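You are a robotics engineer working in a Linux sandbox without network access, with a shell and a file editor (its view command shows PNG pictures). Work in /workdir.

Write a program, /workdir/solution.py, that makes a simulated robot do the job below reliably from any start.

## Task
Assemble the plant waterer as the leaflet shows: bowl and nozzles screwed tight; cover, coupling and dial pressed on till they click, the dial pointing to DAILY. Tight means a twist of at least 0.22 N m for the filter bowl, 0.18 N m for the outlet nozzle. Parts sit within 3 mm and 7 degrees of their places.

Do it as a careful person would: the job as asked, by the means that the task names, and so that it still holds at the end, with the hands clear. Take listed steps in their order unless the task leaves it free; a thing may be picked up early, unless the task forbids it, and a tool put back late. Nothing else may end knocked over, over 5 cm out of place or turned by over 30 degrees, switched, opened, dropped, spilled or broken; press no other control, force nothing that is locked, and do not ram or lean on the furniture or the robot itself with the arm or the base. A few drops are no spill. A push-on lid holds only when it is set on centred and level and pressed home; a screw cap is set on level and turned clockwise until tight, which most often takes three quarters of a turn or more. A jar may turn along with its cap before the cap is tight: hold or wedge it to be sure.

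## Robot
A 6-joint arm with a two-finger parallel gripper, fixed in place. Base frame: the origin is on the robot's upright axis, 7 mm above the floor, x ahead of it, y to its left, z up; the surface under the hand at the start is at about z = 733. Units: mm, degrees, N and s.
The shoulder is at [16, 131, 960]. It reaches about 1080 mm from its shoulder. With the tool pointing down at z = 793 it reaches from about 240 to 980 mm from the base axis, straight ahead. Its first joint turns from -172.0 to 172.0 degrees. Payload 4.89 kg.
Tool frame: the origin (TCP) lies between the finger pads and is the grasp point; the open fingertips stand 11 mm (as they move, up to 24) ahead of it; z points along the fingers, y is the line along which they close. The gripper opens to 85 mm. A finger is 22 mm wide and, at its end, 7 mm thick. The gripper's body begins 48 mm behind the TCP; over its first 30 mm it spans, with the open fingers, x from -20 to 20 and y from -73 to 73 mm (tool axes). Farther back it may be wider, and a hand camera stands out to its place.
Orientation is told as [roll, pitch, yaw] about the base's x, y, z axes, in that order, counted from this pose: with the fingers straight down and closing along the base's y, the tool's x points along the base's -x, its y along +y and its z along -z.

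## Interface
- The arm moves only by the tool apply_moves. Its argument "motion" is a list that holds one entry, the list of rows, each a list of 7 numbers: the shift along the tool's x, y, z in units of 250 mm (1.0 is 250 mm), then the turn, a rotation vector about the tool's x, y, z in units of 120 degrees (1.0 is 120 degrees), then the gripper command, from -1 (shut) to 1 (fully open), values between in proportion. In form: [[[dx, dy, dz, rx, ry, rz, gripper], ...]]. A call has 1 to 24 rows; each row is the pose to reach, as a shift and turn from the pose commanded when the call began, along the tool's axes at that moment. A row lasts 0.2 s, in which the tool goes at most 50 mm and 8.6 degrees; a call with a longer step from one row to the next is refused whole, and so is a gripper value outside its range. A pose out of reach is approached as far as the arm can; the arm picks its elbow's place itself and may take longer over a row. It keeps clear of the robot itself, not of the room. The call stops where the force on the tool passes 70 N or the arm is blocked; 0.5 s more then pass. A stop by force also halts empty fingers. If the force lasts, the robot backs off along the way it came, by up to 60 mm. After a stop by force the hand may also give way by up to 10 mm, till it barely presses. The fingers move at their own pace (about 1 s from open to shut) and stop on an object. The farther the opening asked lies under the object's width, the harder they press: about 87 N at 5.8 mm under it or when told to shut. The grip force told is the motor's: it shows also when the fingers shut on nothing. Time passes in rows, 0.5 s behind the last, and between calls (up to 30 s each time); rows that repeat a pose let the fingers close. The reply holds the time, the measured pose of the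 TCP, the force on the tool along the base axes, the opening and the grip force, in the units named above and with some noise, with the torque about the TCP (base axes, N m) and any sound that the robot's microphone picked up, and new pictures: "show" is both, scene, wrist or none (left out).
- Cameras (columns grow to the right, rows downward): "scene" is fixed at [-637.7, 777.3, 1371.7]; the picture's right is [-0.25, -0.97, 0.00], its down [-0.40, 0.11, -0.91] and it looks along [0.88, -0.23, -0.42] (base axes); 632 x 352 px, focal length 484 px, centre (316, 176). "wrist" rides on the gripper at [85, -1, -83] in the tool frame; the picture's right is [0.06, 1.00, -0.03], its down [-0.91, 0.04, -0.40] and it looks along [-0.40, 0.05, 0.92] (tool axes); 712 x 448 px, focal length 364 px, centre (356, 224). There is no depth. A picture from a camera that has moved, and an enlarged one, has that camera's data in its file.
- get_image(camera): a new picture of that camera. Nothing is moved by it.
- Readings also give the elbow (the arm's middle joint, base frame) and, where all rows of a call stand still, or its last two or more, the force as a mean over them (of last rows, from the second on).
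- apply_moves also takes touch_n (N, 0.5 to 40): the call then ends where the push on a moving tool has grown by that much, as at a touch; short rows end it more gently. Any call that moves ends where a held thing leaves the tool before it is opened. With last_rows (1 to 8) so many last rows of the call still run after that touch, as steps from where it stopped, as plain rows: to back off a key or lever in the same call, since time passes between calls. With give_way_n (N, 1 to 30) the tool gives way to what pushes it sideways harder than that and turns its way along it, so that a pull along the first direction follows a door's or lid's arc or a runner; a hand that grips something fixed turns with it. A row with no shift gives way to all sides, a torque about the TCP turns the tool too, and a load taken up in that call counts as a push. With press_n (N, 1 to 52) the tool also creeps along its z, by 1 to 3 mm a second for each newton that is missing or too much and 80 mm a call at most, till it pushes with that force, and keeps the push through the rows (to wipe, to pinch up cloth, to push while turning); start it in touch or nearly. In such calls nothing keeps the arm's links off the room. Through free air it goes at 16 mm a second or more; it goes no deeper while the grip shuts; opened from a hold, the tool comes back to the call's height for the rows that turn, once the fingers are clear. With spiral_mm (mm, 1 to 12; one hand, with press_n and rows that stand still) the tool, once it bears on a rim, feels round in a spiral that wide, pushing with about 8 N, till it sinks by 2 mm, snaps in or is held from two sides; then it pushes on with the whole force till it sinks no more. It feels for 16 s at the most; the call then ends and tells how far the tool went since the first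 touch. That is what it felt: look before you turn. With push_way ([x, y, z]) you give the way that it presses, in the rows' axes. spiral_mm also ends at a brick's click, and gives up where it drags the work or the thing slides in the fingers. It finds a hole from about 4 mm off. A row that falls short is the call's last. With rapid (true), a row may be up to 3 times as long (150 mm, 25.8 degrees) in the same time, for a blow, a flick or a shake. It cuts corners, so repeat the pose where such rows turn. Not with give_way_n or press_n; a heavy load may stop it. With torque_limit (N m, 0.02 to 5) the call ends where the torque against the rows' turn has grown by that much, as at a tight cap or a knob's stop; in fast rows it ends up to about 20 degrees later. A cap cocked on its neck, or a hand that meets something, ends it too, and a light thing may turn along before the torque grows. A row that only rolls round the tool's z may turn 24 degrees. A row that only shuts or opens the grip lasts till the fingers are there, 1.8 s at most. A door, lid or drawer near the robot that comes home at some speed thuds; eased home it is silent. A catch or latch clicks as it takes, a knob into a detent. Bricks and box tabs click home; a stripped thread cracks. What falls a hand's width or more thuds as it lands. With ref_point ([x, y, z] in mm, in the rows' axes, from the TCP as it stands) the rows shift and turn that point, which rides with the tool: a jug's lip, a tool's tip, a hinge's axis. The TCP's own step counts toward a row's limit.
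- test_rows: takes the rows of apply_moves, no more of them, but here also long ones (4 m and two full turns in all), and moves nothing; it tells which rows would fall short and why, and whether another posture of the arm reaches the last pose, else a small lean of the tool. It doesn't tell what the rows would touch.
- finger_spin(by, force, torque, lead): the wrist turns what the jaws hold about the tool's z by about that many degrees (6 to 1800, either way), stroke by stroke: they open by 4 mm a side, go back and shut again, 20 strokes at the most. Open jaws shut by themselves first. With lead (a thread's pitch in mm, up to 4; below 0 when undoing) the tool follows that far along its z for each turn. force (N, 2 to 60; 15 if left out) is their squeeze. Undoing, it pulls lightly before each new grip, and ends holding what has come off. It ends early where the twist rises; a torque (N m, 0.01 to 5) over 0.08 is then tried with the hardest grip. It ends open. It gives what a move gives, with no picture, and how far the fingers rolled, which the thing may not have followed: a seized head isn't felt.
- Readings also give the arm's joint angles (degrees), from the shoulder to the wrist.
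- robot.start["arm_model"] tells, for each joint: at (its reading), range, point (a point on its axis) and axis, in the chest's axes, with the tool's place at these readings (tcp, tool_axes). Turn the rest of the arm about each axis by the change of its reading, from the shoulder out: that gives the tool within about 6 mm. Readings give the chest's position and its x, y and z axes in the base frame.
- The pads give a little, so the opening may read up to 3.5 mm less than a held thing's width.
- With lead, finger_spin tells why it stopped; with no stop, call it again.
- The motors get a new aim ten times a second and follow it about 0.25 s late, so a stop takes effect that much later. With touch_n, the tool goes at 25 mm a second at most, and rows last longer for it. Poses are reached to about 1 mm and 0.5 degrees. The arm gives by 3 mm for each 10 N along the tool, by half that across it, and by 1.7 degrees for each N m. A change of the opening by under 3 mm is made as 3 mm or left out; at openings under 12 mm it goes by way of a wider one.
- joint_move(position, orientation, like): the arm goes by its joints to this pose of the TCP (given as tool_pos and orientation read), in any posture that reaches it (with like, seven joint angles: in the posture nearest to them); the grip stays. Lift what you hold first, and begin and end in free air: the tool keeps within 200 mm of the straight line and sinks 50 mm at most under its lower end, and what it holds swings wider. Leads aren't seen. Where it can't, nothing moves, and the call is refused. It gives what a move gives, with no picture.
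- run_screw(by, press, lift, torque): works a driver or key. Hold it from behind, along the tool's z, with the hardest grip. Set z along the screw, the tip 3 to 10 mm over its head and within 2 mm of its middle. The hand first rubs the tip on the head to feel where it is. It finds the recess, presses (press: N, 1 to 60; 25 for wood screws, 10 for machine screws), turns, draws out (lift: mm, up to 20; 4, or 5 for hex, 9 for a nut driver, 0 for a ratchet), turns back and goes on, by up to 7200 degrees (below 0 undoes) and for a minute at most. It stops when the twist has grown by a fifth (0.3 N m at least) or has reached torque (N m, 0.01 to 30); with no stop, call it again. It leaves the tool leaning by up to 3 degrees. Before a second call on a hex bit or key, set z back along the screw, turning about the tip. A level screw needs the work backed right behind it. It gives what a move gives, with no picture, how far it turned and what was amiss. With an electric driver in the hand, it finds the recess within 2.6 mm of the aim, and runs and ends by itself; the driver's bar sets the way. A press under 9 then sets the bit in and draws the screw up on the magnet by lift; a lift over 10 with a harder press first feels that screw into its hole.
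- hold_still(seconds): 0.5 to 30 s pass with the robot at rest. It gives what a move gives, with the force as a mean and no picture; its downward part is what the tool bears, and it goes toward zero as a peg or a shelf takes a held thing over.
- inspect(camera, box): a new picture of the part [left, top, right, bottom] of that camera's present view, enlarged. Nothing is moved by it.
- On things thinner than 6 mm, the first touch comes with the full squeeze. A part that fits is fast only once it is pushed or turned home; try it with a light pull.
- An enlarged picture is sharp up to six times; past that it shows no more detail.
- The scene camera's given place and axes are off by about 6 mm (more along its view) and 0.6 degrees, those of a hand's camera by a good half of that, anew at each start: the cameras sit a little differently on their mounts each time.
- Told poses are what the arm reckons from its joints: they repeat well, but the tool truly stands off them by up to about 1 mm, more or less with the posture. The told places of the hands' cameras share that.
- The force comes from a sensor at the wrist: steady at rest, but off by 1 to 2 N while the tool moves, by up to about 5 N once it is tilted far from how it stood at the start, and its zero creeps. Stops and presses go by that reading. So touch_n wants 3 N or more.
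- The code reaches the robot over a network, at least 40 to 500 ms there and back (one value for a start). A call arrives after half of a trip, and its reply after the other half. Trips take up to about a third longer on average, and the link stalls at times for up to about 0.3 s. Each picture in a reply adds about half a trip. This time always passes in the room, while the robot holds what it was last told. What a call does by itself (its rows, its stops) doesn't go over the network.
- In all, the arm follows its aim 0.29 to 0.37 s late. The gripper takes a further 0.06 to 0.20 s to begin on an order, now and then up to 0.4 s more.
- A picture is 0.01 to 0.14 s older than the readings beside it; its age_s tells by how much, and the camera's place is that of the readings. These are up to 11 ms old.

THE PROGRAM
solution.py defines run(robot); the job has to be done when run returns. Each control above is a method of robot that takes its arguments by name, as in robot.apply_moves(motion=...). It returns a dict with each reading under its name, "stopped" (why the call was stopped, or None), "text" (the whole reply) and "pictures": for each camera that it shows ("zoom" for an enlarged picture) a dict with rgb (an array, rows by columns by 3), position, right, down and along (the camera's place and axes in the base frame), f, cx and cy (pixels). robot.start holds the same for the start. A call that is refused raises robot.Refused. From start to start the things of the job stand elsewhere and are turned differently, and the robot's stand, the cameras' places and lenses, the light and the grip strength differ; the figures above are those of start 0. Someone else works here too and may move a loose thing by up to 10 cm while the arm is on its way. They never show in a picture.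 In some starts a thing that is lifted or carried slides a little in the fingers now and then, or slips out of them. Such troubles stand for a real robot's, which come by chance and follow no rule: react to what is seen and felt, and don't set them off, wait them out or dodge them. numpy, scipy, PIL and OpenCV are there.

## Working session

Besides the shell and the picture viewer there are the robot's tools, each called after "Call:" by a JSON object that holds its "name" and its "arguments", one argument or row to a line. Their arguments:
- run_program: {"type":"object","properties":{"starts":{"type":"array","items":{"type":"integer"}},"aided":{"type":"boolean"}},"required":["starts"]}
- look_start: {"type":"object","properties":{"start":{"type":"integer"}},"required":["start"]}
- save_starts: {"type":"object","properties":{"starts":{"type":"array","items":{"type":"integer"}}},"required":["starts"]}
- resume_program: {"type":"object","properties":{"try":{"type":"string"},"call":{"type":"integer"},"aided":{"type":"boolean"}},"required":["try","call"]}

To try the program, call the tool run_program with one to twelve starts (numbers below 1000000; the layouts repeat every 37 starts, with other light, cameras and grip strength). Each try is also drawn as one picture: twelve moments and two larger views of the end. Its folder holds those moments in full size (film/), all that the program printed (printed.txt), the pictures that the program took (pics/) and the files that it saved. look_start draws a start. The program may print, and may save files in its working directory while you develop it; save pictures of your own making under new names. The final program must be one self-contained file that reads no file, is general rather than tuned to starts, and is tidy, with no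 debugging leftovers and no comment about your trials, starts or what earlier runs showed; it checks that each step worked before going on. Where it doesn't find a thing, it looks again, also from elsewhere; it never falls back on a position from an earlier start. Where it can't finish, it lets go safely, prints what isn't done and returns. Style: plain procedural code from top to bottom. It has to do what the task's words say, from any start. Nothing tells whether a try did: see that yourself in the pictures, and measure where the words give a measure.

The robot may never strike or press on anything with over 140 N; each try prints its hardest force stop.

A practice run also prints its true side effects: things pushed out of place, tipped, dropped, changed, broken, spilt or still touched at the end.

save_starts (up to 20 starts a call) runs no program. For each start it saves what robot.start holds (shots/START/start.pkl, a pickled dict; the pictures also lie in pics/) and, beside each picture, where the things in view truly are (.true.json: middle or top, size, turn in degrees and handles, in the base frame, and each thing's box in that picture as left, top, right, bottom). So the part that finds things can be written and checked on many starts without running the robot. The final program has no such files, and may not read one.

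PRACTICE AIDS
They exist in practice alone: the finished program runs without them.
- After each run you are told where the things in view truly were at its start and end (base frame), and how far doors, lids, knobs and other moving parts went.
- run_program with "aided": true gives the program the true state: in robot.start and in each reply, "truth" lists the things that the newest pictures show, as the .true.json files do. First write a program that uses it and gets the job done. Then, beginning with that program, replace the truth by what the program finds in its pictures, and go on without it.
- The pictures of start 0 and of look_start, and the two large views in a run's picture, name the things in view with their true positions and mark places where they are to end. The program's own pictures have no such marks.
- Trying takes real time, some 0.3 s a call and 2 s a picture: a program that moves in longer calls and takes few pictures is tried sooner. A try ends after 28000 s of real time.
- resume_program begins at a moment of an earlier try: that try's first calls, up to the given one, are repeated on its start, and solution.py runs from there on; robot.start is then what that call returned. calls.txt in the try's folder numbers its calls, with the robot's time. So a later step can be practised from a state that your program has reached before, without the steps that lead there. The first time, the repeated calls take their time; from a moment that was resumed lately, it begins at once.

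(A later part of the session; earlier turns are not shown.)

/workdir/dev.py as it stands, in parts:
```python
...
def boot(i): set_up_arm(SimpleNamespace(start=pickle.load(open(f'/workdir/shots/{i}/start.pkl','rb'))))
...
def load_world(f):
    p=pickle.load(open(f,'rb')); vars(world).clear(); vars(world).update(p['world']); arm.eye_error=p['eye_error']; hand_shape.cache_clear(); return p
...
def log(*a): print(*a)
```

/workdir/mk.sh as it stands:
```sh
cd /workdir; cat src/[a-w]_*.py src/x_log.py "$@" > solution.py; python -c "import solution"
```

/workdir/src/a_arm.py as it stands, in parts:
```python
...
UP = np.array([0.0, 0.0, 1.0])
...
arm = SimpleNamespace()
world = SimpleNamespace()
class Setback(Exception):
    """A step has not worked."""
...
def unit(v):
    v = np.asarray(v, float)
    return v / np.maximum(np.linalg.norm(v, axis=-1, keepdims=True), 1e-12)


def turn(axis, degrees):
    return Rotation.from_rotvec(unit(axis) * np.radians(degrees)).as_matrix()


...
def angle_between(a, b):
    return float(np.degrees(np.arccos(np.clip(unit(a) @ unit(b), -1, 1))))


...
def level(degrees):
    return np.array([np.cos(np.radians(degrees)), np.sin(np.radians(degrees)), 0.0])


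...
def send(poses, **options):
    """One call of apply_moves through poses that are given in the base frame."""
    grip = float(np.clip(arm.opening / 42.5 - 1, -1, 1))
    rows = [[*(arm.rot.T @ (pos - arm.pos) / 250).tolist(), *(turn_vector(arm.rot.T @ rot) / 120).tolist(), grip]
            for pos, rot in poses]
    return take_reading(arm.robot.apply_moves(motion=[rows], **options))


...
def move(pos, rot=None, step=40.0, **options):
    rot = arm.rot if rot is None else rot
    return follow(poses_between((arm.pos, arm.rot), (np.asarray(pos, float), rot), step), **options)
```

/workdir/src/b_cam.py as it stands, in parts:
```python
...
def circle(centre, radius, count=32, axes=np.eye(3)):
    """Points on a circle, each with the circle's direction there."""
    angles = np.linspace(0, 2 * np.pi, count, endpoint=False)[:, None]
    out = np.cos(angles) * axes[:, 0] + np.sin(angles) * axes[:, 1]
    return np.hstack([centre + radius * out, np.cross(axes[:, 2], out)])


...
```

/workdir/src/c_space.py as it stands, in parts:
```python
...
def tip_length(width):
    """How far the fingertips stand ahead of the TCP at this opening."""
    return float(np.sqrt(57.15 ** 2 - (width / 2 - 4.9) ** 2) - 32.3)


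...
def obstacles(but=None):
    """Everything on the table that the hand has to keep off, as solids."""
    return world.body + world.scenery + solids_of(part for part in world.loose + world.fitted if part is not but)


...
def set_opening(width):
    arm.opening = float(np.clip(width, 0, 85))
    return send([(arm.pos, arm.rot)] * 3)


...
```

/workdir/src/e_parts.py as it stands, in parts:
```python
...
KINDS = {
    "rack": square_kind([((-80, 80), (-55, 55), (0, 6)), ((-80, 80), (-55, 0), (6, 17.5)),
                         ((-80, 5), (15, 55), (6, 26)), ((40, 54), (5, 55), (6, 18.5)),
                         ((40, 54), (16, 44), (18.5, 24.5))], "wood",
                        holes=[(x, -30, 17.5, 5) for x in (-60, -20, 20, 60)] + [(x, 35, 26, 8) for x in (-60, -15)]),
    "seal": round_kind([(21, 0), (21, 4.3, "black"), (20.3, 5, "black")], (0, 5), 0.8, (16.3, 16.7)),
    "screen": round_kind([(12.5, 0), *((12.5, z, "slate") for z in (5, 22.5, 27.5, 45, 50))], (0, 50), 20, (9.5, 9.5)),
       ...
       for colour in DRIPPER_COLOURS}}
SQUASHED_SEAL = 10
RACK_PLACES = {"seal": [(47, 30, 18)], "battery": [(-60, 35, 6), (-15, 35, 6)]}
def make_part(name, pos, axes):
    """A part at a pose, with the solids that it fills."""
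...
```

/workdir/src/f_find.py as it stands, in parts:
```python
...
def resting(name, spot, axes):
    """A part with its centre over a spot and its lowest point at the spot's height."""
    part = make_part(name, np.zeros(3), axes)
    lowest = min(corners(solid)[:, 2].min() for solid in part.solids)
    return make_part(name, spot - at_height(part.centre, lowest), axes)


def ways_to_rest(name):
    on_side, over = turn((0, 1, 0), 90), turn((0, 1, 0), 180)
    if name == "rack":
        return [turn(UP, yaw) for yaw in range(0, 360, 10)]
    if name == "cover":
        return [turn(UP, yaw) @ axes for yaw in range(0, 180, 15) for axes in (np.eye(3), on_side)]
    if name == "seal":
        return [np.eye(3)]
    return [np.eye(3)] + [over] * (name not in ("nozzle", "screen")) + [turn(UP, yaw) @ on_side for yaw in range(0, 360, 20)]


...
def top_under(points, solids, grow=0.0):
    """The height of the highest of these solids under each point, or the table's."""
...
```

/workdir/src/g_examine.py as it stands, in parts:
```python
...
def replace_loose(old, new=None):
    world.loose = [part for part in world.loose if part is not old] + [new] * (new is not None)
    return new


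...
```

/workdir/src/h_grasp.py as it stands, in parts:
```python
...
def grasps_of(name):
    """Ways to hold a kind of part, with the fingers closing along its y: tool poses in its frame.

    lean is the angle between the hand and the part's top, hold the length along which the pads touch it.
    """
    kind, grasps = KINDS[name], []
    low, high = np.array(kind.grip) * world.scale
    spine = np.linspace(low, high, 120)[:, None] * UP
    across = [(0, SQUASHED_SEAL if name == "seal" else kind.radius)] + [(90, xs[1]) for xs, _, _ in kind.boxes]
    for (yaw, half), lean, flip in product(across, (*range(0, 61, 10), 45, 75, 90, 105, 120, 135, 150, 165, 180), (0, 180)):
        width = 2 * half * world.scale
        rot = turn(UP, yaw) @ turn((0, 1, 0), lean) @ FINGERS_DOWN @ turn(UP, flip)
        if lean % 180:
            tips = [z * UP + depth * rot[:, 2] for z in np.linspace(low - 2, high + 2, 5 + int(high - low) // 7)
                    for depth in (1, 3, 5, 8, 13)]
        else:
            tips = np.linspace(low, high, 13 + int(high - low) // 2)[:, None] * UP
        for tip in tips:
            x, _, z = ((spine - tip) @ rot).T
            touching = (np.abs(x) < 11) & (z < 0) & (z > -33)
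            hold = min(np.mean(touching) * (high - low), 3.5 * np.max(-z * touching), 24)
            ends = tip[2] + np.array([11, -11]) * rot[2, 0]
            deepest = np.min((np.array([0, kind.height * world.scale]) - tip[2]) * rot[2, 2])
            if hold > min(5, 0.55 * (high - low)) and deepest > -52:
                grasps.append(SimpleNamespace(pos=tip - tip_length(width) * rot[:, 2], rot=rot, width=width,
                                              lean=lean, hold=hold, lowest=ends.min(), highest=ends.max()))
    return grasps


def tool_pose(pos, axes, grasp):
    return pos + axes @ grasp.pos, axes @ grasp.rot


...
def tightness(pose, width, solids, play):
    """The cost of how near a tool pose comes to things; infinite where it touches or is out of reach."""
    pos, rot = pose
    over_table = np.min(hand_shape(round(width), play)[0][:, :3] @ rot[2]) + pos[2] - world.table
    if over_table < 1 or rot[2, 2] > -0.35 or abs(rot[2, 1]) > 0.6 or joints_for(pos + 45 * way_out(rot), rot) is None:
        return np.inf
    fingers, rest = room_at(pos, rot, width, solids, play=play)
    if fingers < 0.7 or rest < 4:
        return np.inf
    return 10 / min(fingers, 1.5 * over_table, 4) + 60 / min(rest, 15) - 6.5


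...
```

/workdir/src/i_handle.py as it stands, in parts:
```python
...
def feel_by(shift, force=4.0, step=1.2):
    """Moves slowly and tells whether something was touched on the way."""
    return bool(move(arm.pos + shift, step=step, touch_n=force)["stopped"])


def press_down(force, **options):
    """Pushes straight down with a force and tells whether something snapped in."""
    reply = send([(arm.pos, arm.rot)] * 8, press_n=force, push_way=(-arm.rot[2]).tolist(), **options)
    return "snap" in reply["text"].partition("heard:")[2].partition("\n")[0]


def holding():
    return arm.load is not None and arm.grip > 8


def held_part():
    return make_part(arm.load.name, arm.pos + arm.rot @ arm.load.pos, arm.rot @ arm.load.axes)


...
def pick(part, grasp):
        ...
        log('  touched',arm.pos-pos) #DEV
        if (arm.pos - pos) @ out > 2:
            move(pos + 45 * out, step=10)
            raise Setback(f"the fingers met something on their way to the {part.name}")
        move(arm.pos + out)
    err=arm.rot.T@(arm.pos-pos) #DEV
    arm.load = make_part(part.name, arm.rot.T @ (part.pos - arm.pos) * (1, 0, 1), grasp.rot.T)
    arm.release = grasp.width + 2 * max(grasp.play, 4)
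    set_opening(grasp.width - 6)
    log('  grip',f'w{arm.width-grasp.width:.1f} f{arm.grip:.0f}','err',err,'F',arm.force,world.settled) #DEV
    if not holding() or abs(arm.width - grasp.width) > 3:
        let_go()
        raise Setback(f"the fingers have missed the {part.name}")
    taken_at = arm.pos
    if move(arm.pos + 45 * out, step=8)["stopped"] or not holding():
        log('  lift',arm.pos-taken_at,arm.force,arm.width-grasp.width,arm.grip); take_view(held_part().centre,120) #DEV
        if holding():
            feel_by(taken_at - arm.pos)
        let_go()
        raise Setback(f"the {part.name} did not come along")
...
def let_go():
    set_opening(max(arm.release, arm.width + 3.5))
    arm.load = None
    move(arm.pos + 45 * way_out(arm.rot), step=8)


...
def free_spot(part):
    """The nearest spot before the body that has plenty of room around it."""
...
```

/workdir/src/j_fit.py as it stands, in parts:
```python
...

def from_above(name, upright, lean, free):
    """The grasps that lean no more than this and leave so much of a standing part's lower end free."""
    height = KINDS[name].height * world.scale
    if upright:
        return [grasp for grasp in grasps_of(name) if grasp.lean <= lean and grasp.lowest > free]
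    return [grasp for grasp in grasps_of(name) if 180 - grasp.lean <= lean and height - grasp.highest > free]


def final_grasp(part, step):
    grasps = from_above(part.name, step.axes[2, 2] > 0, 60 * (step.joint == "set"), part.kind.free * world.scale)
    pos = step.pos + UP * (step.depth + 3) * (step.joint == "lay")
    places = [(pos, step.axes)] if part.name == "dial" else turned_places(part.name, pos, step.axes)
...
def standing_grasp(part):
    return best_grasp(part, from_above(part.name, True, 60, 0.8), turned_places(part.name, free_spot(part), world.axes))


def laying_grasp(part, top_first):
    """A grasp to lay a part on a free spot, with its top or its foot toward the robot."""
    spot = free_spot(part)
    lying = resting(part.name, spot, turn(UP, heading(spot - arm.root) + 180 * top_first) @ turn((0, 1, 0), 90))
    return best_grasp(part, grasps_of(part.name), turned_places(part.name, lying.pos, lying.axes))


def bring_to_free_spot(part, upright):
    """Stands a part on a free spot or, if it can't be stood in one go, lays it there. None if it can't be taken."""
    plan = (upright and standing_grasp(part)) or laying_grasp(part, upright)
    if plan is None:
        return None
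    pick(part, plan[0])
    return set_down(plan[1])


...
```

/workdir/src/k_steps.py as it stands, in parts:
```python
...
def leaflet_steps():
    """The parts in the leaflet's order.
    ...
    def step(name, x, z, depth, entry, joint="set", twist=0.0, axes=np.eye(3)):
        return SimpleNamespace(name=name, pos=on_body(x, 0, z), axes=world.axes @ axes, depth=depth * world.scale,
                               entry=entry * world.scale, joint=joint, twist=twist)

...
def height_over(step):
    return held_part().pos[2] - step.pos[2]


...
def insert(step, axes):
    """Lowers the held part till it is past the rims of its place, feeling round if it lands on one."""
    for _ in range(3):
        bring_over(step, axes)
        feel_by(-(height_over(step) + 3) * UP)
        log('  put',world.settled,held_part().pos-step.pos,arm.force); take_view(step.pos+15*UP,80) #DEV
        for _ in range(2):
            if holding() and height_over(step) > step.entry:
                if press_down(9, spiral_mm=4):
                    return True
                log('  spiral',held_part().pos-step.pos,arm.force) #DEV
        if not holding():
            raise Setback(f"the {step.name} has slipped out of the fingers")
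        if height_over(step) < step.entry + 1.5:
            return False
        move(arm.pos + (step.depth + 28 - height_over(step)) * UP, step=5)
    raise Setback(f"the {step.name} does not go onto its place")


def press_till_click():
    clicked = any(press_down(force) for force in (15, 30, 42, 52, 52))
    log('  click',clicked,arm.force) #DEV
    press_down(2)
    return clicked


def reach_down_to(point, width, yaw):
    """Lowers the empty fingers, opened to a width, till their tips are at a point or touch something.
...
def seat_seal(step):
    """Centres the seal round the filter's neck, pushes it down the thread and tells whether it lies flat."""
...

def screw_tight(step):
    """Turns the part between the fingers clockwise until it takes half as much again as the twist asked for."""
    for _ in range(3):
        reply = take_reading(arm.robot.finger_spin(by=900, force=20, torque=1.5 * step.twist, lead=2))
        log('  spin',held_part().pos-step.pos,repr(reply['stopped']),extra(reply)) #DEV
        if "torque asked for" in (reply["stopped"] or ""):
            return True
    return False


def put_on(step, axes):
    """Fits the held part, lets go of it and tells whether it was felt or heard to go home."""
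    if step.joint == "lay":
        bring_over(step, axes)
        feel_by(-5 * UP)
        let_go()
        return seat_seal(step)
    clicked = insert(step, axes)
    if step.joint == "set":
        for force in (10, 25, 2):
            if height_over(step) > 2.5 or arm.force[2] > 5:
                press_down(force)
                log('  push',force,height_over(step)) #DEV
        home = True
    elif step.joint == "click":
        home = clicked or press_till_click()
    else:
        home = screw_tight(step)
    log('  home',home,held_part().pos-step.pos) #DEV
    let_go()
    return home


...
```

```bash
cd /workdir && python - <<'P'
import re
def sub(f,a,b,n=1):
    s=open(f).read(); assert s.count(a)>=1,(f,a); open(f,'w').write(s.replace(a,b) if n==0 else s.replace(a,b,n))
sub('src/e_parts.py','(20.3, 5, "black")], (0, 5), 0.8, (16.3, 16.7))','(20.3, 5, "black")], (-4.5, 5), -12, (16.3, 16.7))')
sub('src/e_parts.py','SQUASHED_SEAL = 10','SQUASHED_SEAL = 15')
sub('src/h_grasp.py','''            tips = np.linspace(low, high, 13 + int(high - low) // 2)[:, None] * UP''','''            tips = np.append(np.linspace(low, high, 13 + int(high - low) // 2), max(low, 0.6))[:, None] * UP''')
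sub('src/h_grasp.py','if hold > min(5, 0.55 * (high - low)) and deepest > -52:','if hold > min(5, 0.55 * (high - low), 0.6 * high) and deepest > -52:')
sub('src/h_grasp.py','if over_table < 1 or','if over_table < 0.5 or')
sub('src/i_handle.py','''    return arm.load is not None and arm.grip > 8
''','''    return arm.load is not None and arm.grip > 2.5 and arm.width > 2.5
''')
sub('src/i_handle.py','''    set_opening(grasp.width - 6)
    log('  grip',f'w{arm.width-grasp.width:.1f} f{arm.grip:.0f}','err',err,'F',arm.force,world.settled) #DEV
    if not holding() or abs(arm.width - grasp.width) > 3:
''','''    set_opening(grasp.width - (2 if part.name == "seal" else 6))
    f0=arm.grip #DEV
    if part.name != "seal" and 8 < arm.grip < 45:
        set_opening(0)
    log('  grip',f'w{arm.width-grasp.width:.1f} f{f0:.0f}/{arm.grip:.0f}','err',err,'F',arm.force,world.settled) #DEV
    arm.load_width = grasp.width
    if not holding() or abs(arm.width - grasp.width) > 3.5:
''')
sub('src/i_handle.py','''    if not holding():
        raise Setback(f"the {arm.load.name} has slipped out of the fingers")
    part, others''','''    if not holding() or abs(arm.width - arm.load_width) > 4:
        raise Setback(f"the {arm.load.name} has slipped out of the fingers")
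    part, others''')
sub('src/j_fit.py','''def from_above(name, upright, lean, free):
    """The grasps that lean no more than this and leave so much of a standing part's lower end free."""
    height = KINDS[name].height * world.scale
    if upright:
        return [grasp for grasp in grasps_of(name) if grasp.lean <= lean and grasp.lowest > free]
    return [grasp for grasp in grasps_of(name) if 180 - grasp.lean <= lean and height - grasp.highest > free]


def final_grasp(part, step):
    grasps = from_above(part.name, step.axes[2, 2] > 0, 60 * (step.joint == "set"), part.kind.free * world.scale)
''','''def from_above(part, upright, lean, free):
    """The grasps that lean no more than this and leave so much of a standing part's lower end free.

    Where the seal overhangs what it lies on, it would duck under fingers that don't reach past it.
    """
    grasps, height = grasps_of(part.name), part.kind.height * world.scale
    if part.name == "seal":
        rim = circle(part.pos, part.kind.radius * world.scale, 24, part.axes)[:, :3]
        if np.mean(rim[:, 2] - top_under(rim, obstacles(but=part)) > 6) > 0.4:
            grasps = [grasp for grasp in grasps if grasp.lowest + grasp.highest < -5]
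    if upright:
        return [grasp for grasp in grasps if grasp.lean <= lean and grasp.lowest > free]
    return [grasp for grasp in grasps if 180 - grasp.lean <= lean and height - grasp.highest > free]


def final_grasp(part, step):
    lean = {"set": 60, "lay": 40}.get(step.joint, 0)
    grasps = from_above(part, step.axes[2, 2] > 0, lean, part.kind.free * world.scale)
''')
sub('src/j_fit.py','from_above(part.name, True, 60, 0.8)','from_above(part, True, 60, 0.5)')
sub('src/j_fit.py','''    plan = (upright and standing_grasp(part)) or laying_grasp(part, upright)
    if plan is None:''','''    plan = (upright and standing_grasp(part)) or (part.name != "seal" and laying_grasp(part, upright))
    if not plan:''')
sub('src/f_find.py','''        return [np.eye(3)]
    return''','''        return [np.eye(3)] + [turn(level(yaw), tilt) for yaw in range(0, 360, 30) for tilt in (18, 38)]
    return''')
sub('src/k_steps.py','''def press_till_click():
    clicked = any(press_down(force) for force in (15, 30, 42, 52, 52))
    log('  click',clicked,arm.force) #DEV
    press_down(2)
    return clicked


''','')
sub('src/k_steps.py','''def screw_tight(step):''','''def press_home(step):
    """Presses on a part's top with the fingertips, harder and harder, and tells whether it has gone home."""
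    top = step.pos + KINDS[step.name].height * world.scale * max(step.axes[2, 2], 0) * UP
    pos = reach_down_to(top - UP, 4, 0)
    log('  top',arm.pos-pos) #DEV
    for force in (12, 25, 40, 52, 52):
        home = clicked(press_down(force)) or (step.joint == "set" and arm.pos[2] - pos[2] < 2.2)
        if home:
            break
    else:
        home = clicked(move(arm.pos - 3 * UP, step=0.5))
    log('  click',home,force,arm.pos-pos,arm.force) #DEV
    press_down(2)
    move(pos + 26 * UP, step=8)
    return home


def screw_tight(step):''')
sub('src/k_steps.py','''        feel_by(-5 * UP)
        let_go()
        return seat_seal(step)
    clicked = insert(step, axes)
    if step.joint == "set":
        for force in (10, 25, 2):
            if height_over(step) > 2.5 or arm.force[2] > 5:
                press_down(force)
                log('  push',force,height_over(step)) #DEV
        home = True
    elif step.joint == "click":
        home = clicked or press_till_click()
    else:
        home = screw_tight(step)
    log('  home',home,held_part().pos-step.pos) #DEV
    let_go()
    return home
''','''        feel_by(-10 * UP)
        let_go()
        return seat_seal(step)
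    home = insert(step, axes)
    if step.joint == "set":
        home = height_over(step) < 1.8
    elif step.joint == "screw":
        home = screw_tight(step)
    log('  home',home,held_part().pos-step.pos) #DEV
    let_go()
    return home or (step.joint != "screw" and press_home(step))
''')
sub('src/k_steps.py','if press_down(9, spiral_mm=4):','if clicked(press_down(9, spiral_mm=4)):')
sub('src/k_steps.py','"""Lowers the held part till it is past the rims of its place, feeling round if it lands on one."""','"""Lowers the held part past the rims of its place, feeling round if it lands on one. Tells if it clicked."""')
sub('src/i_handle.py','''    """Pushes straight down with a force and tells whether something snapped in."""
    reply = send([(arm.pos, arm.rot)] * 8, press_n=force, push_way=(-arm.rot[2]).tolist(), **options)
    return''','''    return send([(arm.pos, arm.rot)] * 8, press_n=force, push_way=(-arm.rot[2]).tolist(), **options)


def clicked(reply):
    return''')
P
cat > t_seal.py <<'P'
exec(open('dev.py').read())
for i in range(12):
    boot(i); L=[l for l in open(f'runs/018_start{i}/log.txt') if 'examine seal' in l][0]; n=int(L.split('c')[0])
    p=load_world(f'runs/018_start{i}/v{n+1:03}.pkl'); grasps_of.cache_clear(); arm.width=85
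    world.loose=[make_part(q.name,q.pos,q.axes) for q in world.loose]
    seal=[q for q in world.loose if q.name=='seal'][0]; rack=world.loose[0]; st=leaflet_steps()[0]; t=time.time()
    pl=final_grasp(seal,st)
    s=''
    if pl:
        pose=tool_pose(seal.pos,seal.axes,pl[0]); a=angle_between(pose[1][:,1],rack.axes[:,0]); s=f'{pl[0].info} across{min(a,180-a):.0f}'
    sp=resting('seal',free_spot(seal),np.eye(3)); replace_loose(seal,sp); p2=final_grasp(sp,st)
    print(i,s,'| table',p2[0].info if p2 else None,round(time.time()-t,1))
P
python t_seal.py
```

```text
0 lean10 hold9 low-6.6 play10 c4.7+0.2+0.0 roll0 across2 | table lean0 hold3 low1.4 play10 c12.8+2.3+0.0 roll0 1.3
1 lean10 hold9 low-9.2 play8 c5.0+3.6+0.0 roll-0 across0 | table lean0 hold3 low1.4 play10 c13.2+2.5+0.0 roll0 4.9
2 lean10 hold9 low-9.3 play10 c4.8+0.9+0.0 roll-0 across1 | table lean0 hold3 low1.4 play10 c12.8+2.3+0.0 roll0 5.7
3 lean10 hold9 low-9.1 play10 c4.9+0.5+0.0 roll0 across0 | table lean0 hold3 low1.4 play10 c13.3+2.5+0.0 roll0 3.7
4 lean20 hold9 low-8.3 play10 c5.3+1.3+0.0 roll-0 across21 | table lean0 hold3 low1.3 play10 c13.5+2.5+0.0 roll0 5.8
5 lean10 hold9 low-9.3 play10 c4.8+0.6+0.0 roll0 across20 | table lean0 hold3 low1.4 play10 c12.8+2.3+0.0 roll0 3.3
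6 lean30 hold9 low-9.2 play10 c5.3+0.3+0.0 roll0 across21 | table lean0 hold3 low1.4 play10 c13.0+2.3+0.0 roll0 4.3
7 lean30 hold9 low-9.1 play10 c5.7+1.1+0.0 roll0 across24 | table lean0 hold3 low1.3 play10 c13.5+2.4+0.0 roll0 3.9
8 lean10 hold9 low-8.1 play10 c5.0+0.2+0.0 roll0 across4 | table lean0 hold3 low1.3 play10 c13.5+2.4+0.0 roll0 1.3
9 lean20 hold9 low-8.5 play10 c4.8+0.2+0.0 roll-0 across18 | table lean0 hold4 low1.4 play10 c12.6+2.1+0.0 roll0 1.8
10 lean30 hold9 low-10.0 play10 c5.6+2.1+0.0 roll-0 across21 | table lean0 hold3 low1.3 play10 c13.5+2.5+0.0 roll0 5.2
11 lean30 hold9 low-9.2 play10 c5.4+0.8+0.0 roll-0 across24 | table lean0 hold3 low1.3 play10 c13.4+2.5+0.0 roll0 4.9
```

```bash
cd /workdir && cat > ed.py <<'P'
def sub(f,a,b,n=1):
    f='src/'+f+'.py'; s=open(f).read(); assert s.count(a)>=1,(f,a); assert n==0 or s.count(a)==1,('many',f,a); open(f,'w').write(s.replace(a,b))
P
python - <<'P'
from ed import sub
sub('h_grasp','''np.append(np.linspace(low, high, 13 + int(high - low) // 2), max(low, 0.6))[:, None] * UP''','''np.linspace(low, high, 13 + int(high - low) // 2)[:, None] * UP''')
sub('h_grasp','if over_table < 0.5 or','if over_table < 1 or')
sub('i_handle','''    if feel_by(out * (out @ (pos - arm.pos)), step=2.5):
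''','''    depth = out @ (arm.pos - pos)
    if part.name == "seal":
        depth = max(depth, arm.pos[2] + arm.rot[2, 2] * tip_length(arm.width) - part.pos[2] + 2)
    if feel_by(-depth * out, step=2.5):
''')
sub('j_fit','''    lean = {"set": 60, "lay": 40}.get(step.joint, 0)
    grasps = from_above(part, step.axes[2, 2] > 0, lean, part.kind.free * world.scale)
''','''    lean = {"set": 60, "lay": 30}.get(step.joint, 0)
    grasps = from_above(part, step.axes[2, 2] > 0, lean, part.kind.free * world.scale)
''')
sub('h_grasp','''+ 0.2 * rot[:, 0] @ unit(part.pos)
            options.append((cost, grasp, spin))''','''+ 0.2 * rot[:, 0] @ unit(part.pos)
            options.append((cost + give * grasp.lean / 60, grasp, spin))''')
sub('k_steps','''            flat = (flat + 1) * (arm.pos[2] - pos[2] < 2.3)
''','''            flat = (flat + 1) * (arm.pos[2] - pos[2] < 2.3)
''')
sub('a_arm','TRIES_PER_STEP = 4','TRIES_PER_STEP = 5')
P
python t_seal.py | cut -d'|' -f1; sh mk.sh
```

```text
0 lean0 hold9 low-4.4 play10 c4.8+0.2+0.0 roll0 across2 
1 lean0 hold9 low-4.3 play8 c5.0+3.5+0.0 roll0 across0 
2 lean0 hold9 low-4.4 play10 c4.8+0.9+0.0 roll-0 across1 
3 lean0 hold9 low-4.2 play10 c4.9+0.5+0.0 roll0 across0 
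4 lean0 hold9 low-4.2 play8 c5.0+2.0+0.0 roll-0 across1 
5 lean0 hold9 low-4.4 play10 c4.8+0.7+0.0 roll0 across0 
6 lean0 hold9 low-4.3 play10 c4.8+0.8+0.0 roll0 across1 
7 lean0 hold9 low-4.2 play8 c5.0+2.6+0.0 roll0 across4 
8 lean0 hold9 low-4.2 play10 c5.0+0.3+0.0 roll0 across4 
9 lean0 hold9 low-4.5 play10 c4.7+0.6+0.0 roll0 across2 
10 lean0 hold9 low-4.2 play8 c5.0+2.8+0.0 roll-0 across1 
11 lean0 hold9 low-4.2 play8 c5.0+2.3+0.0 roll-0 across4 
```

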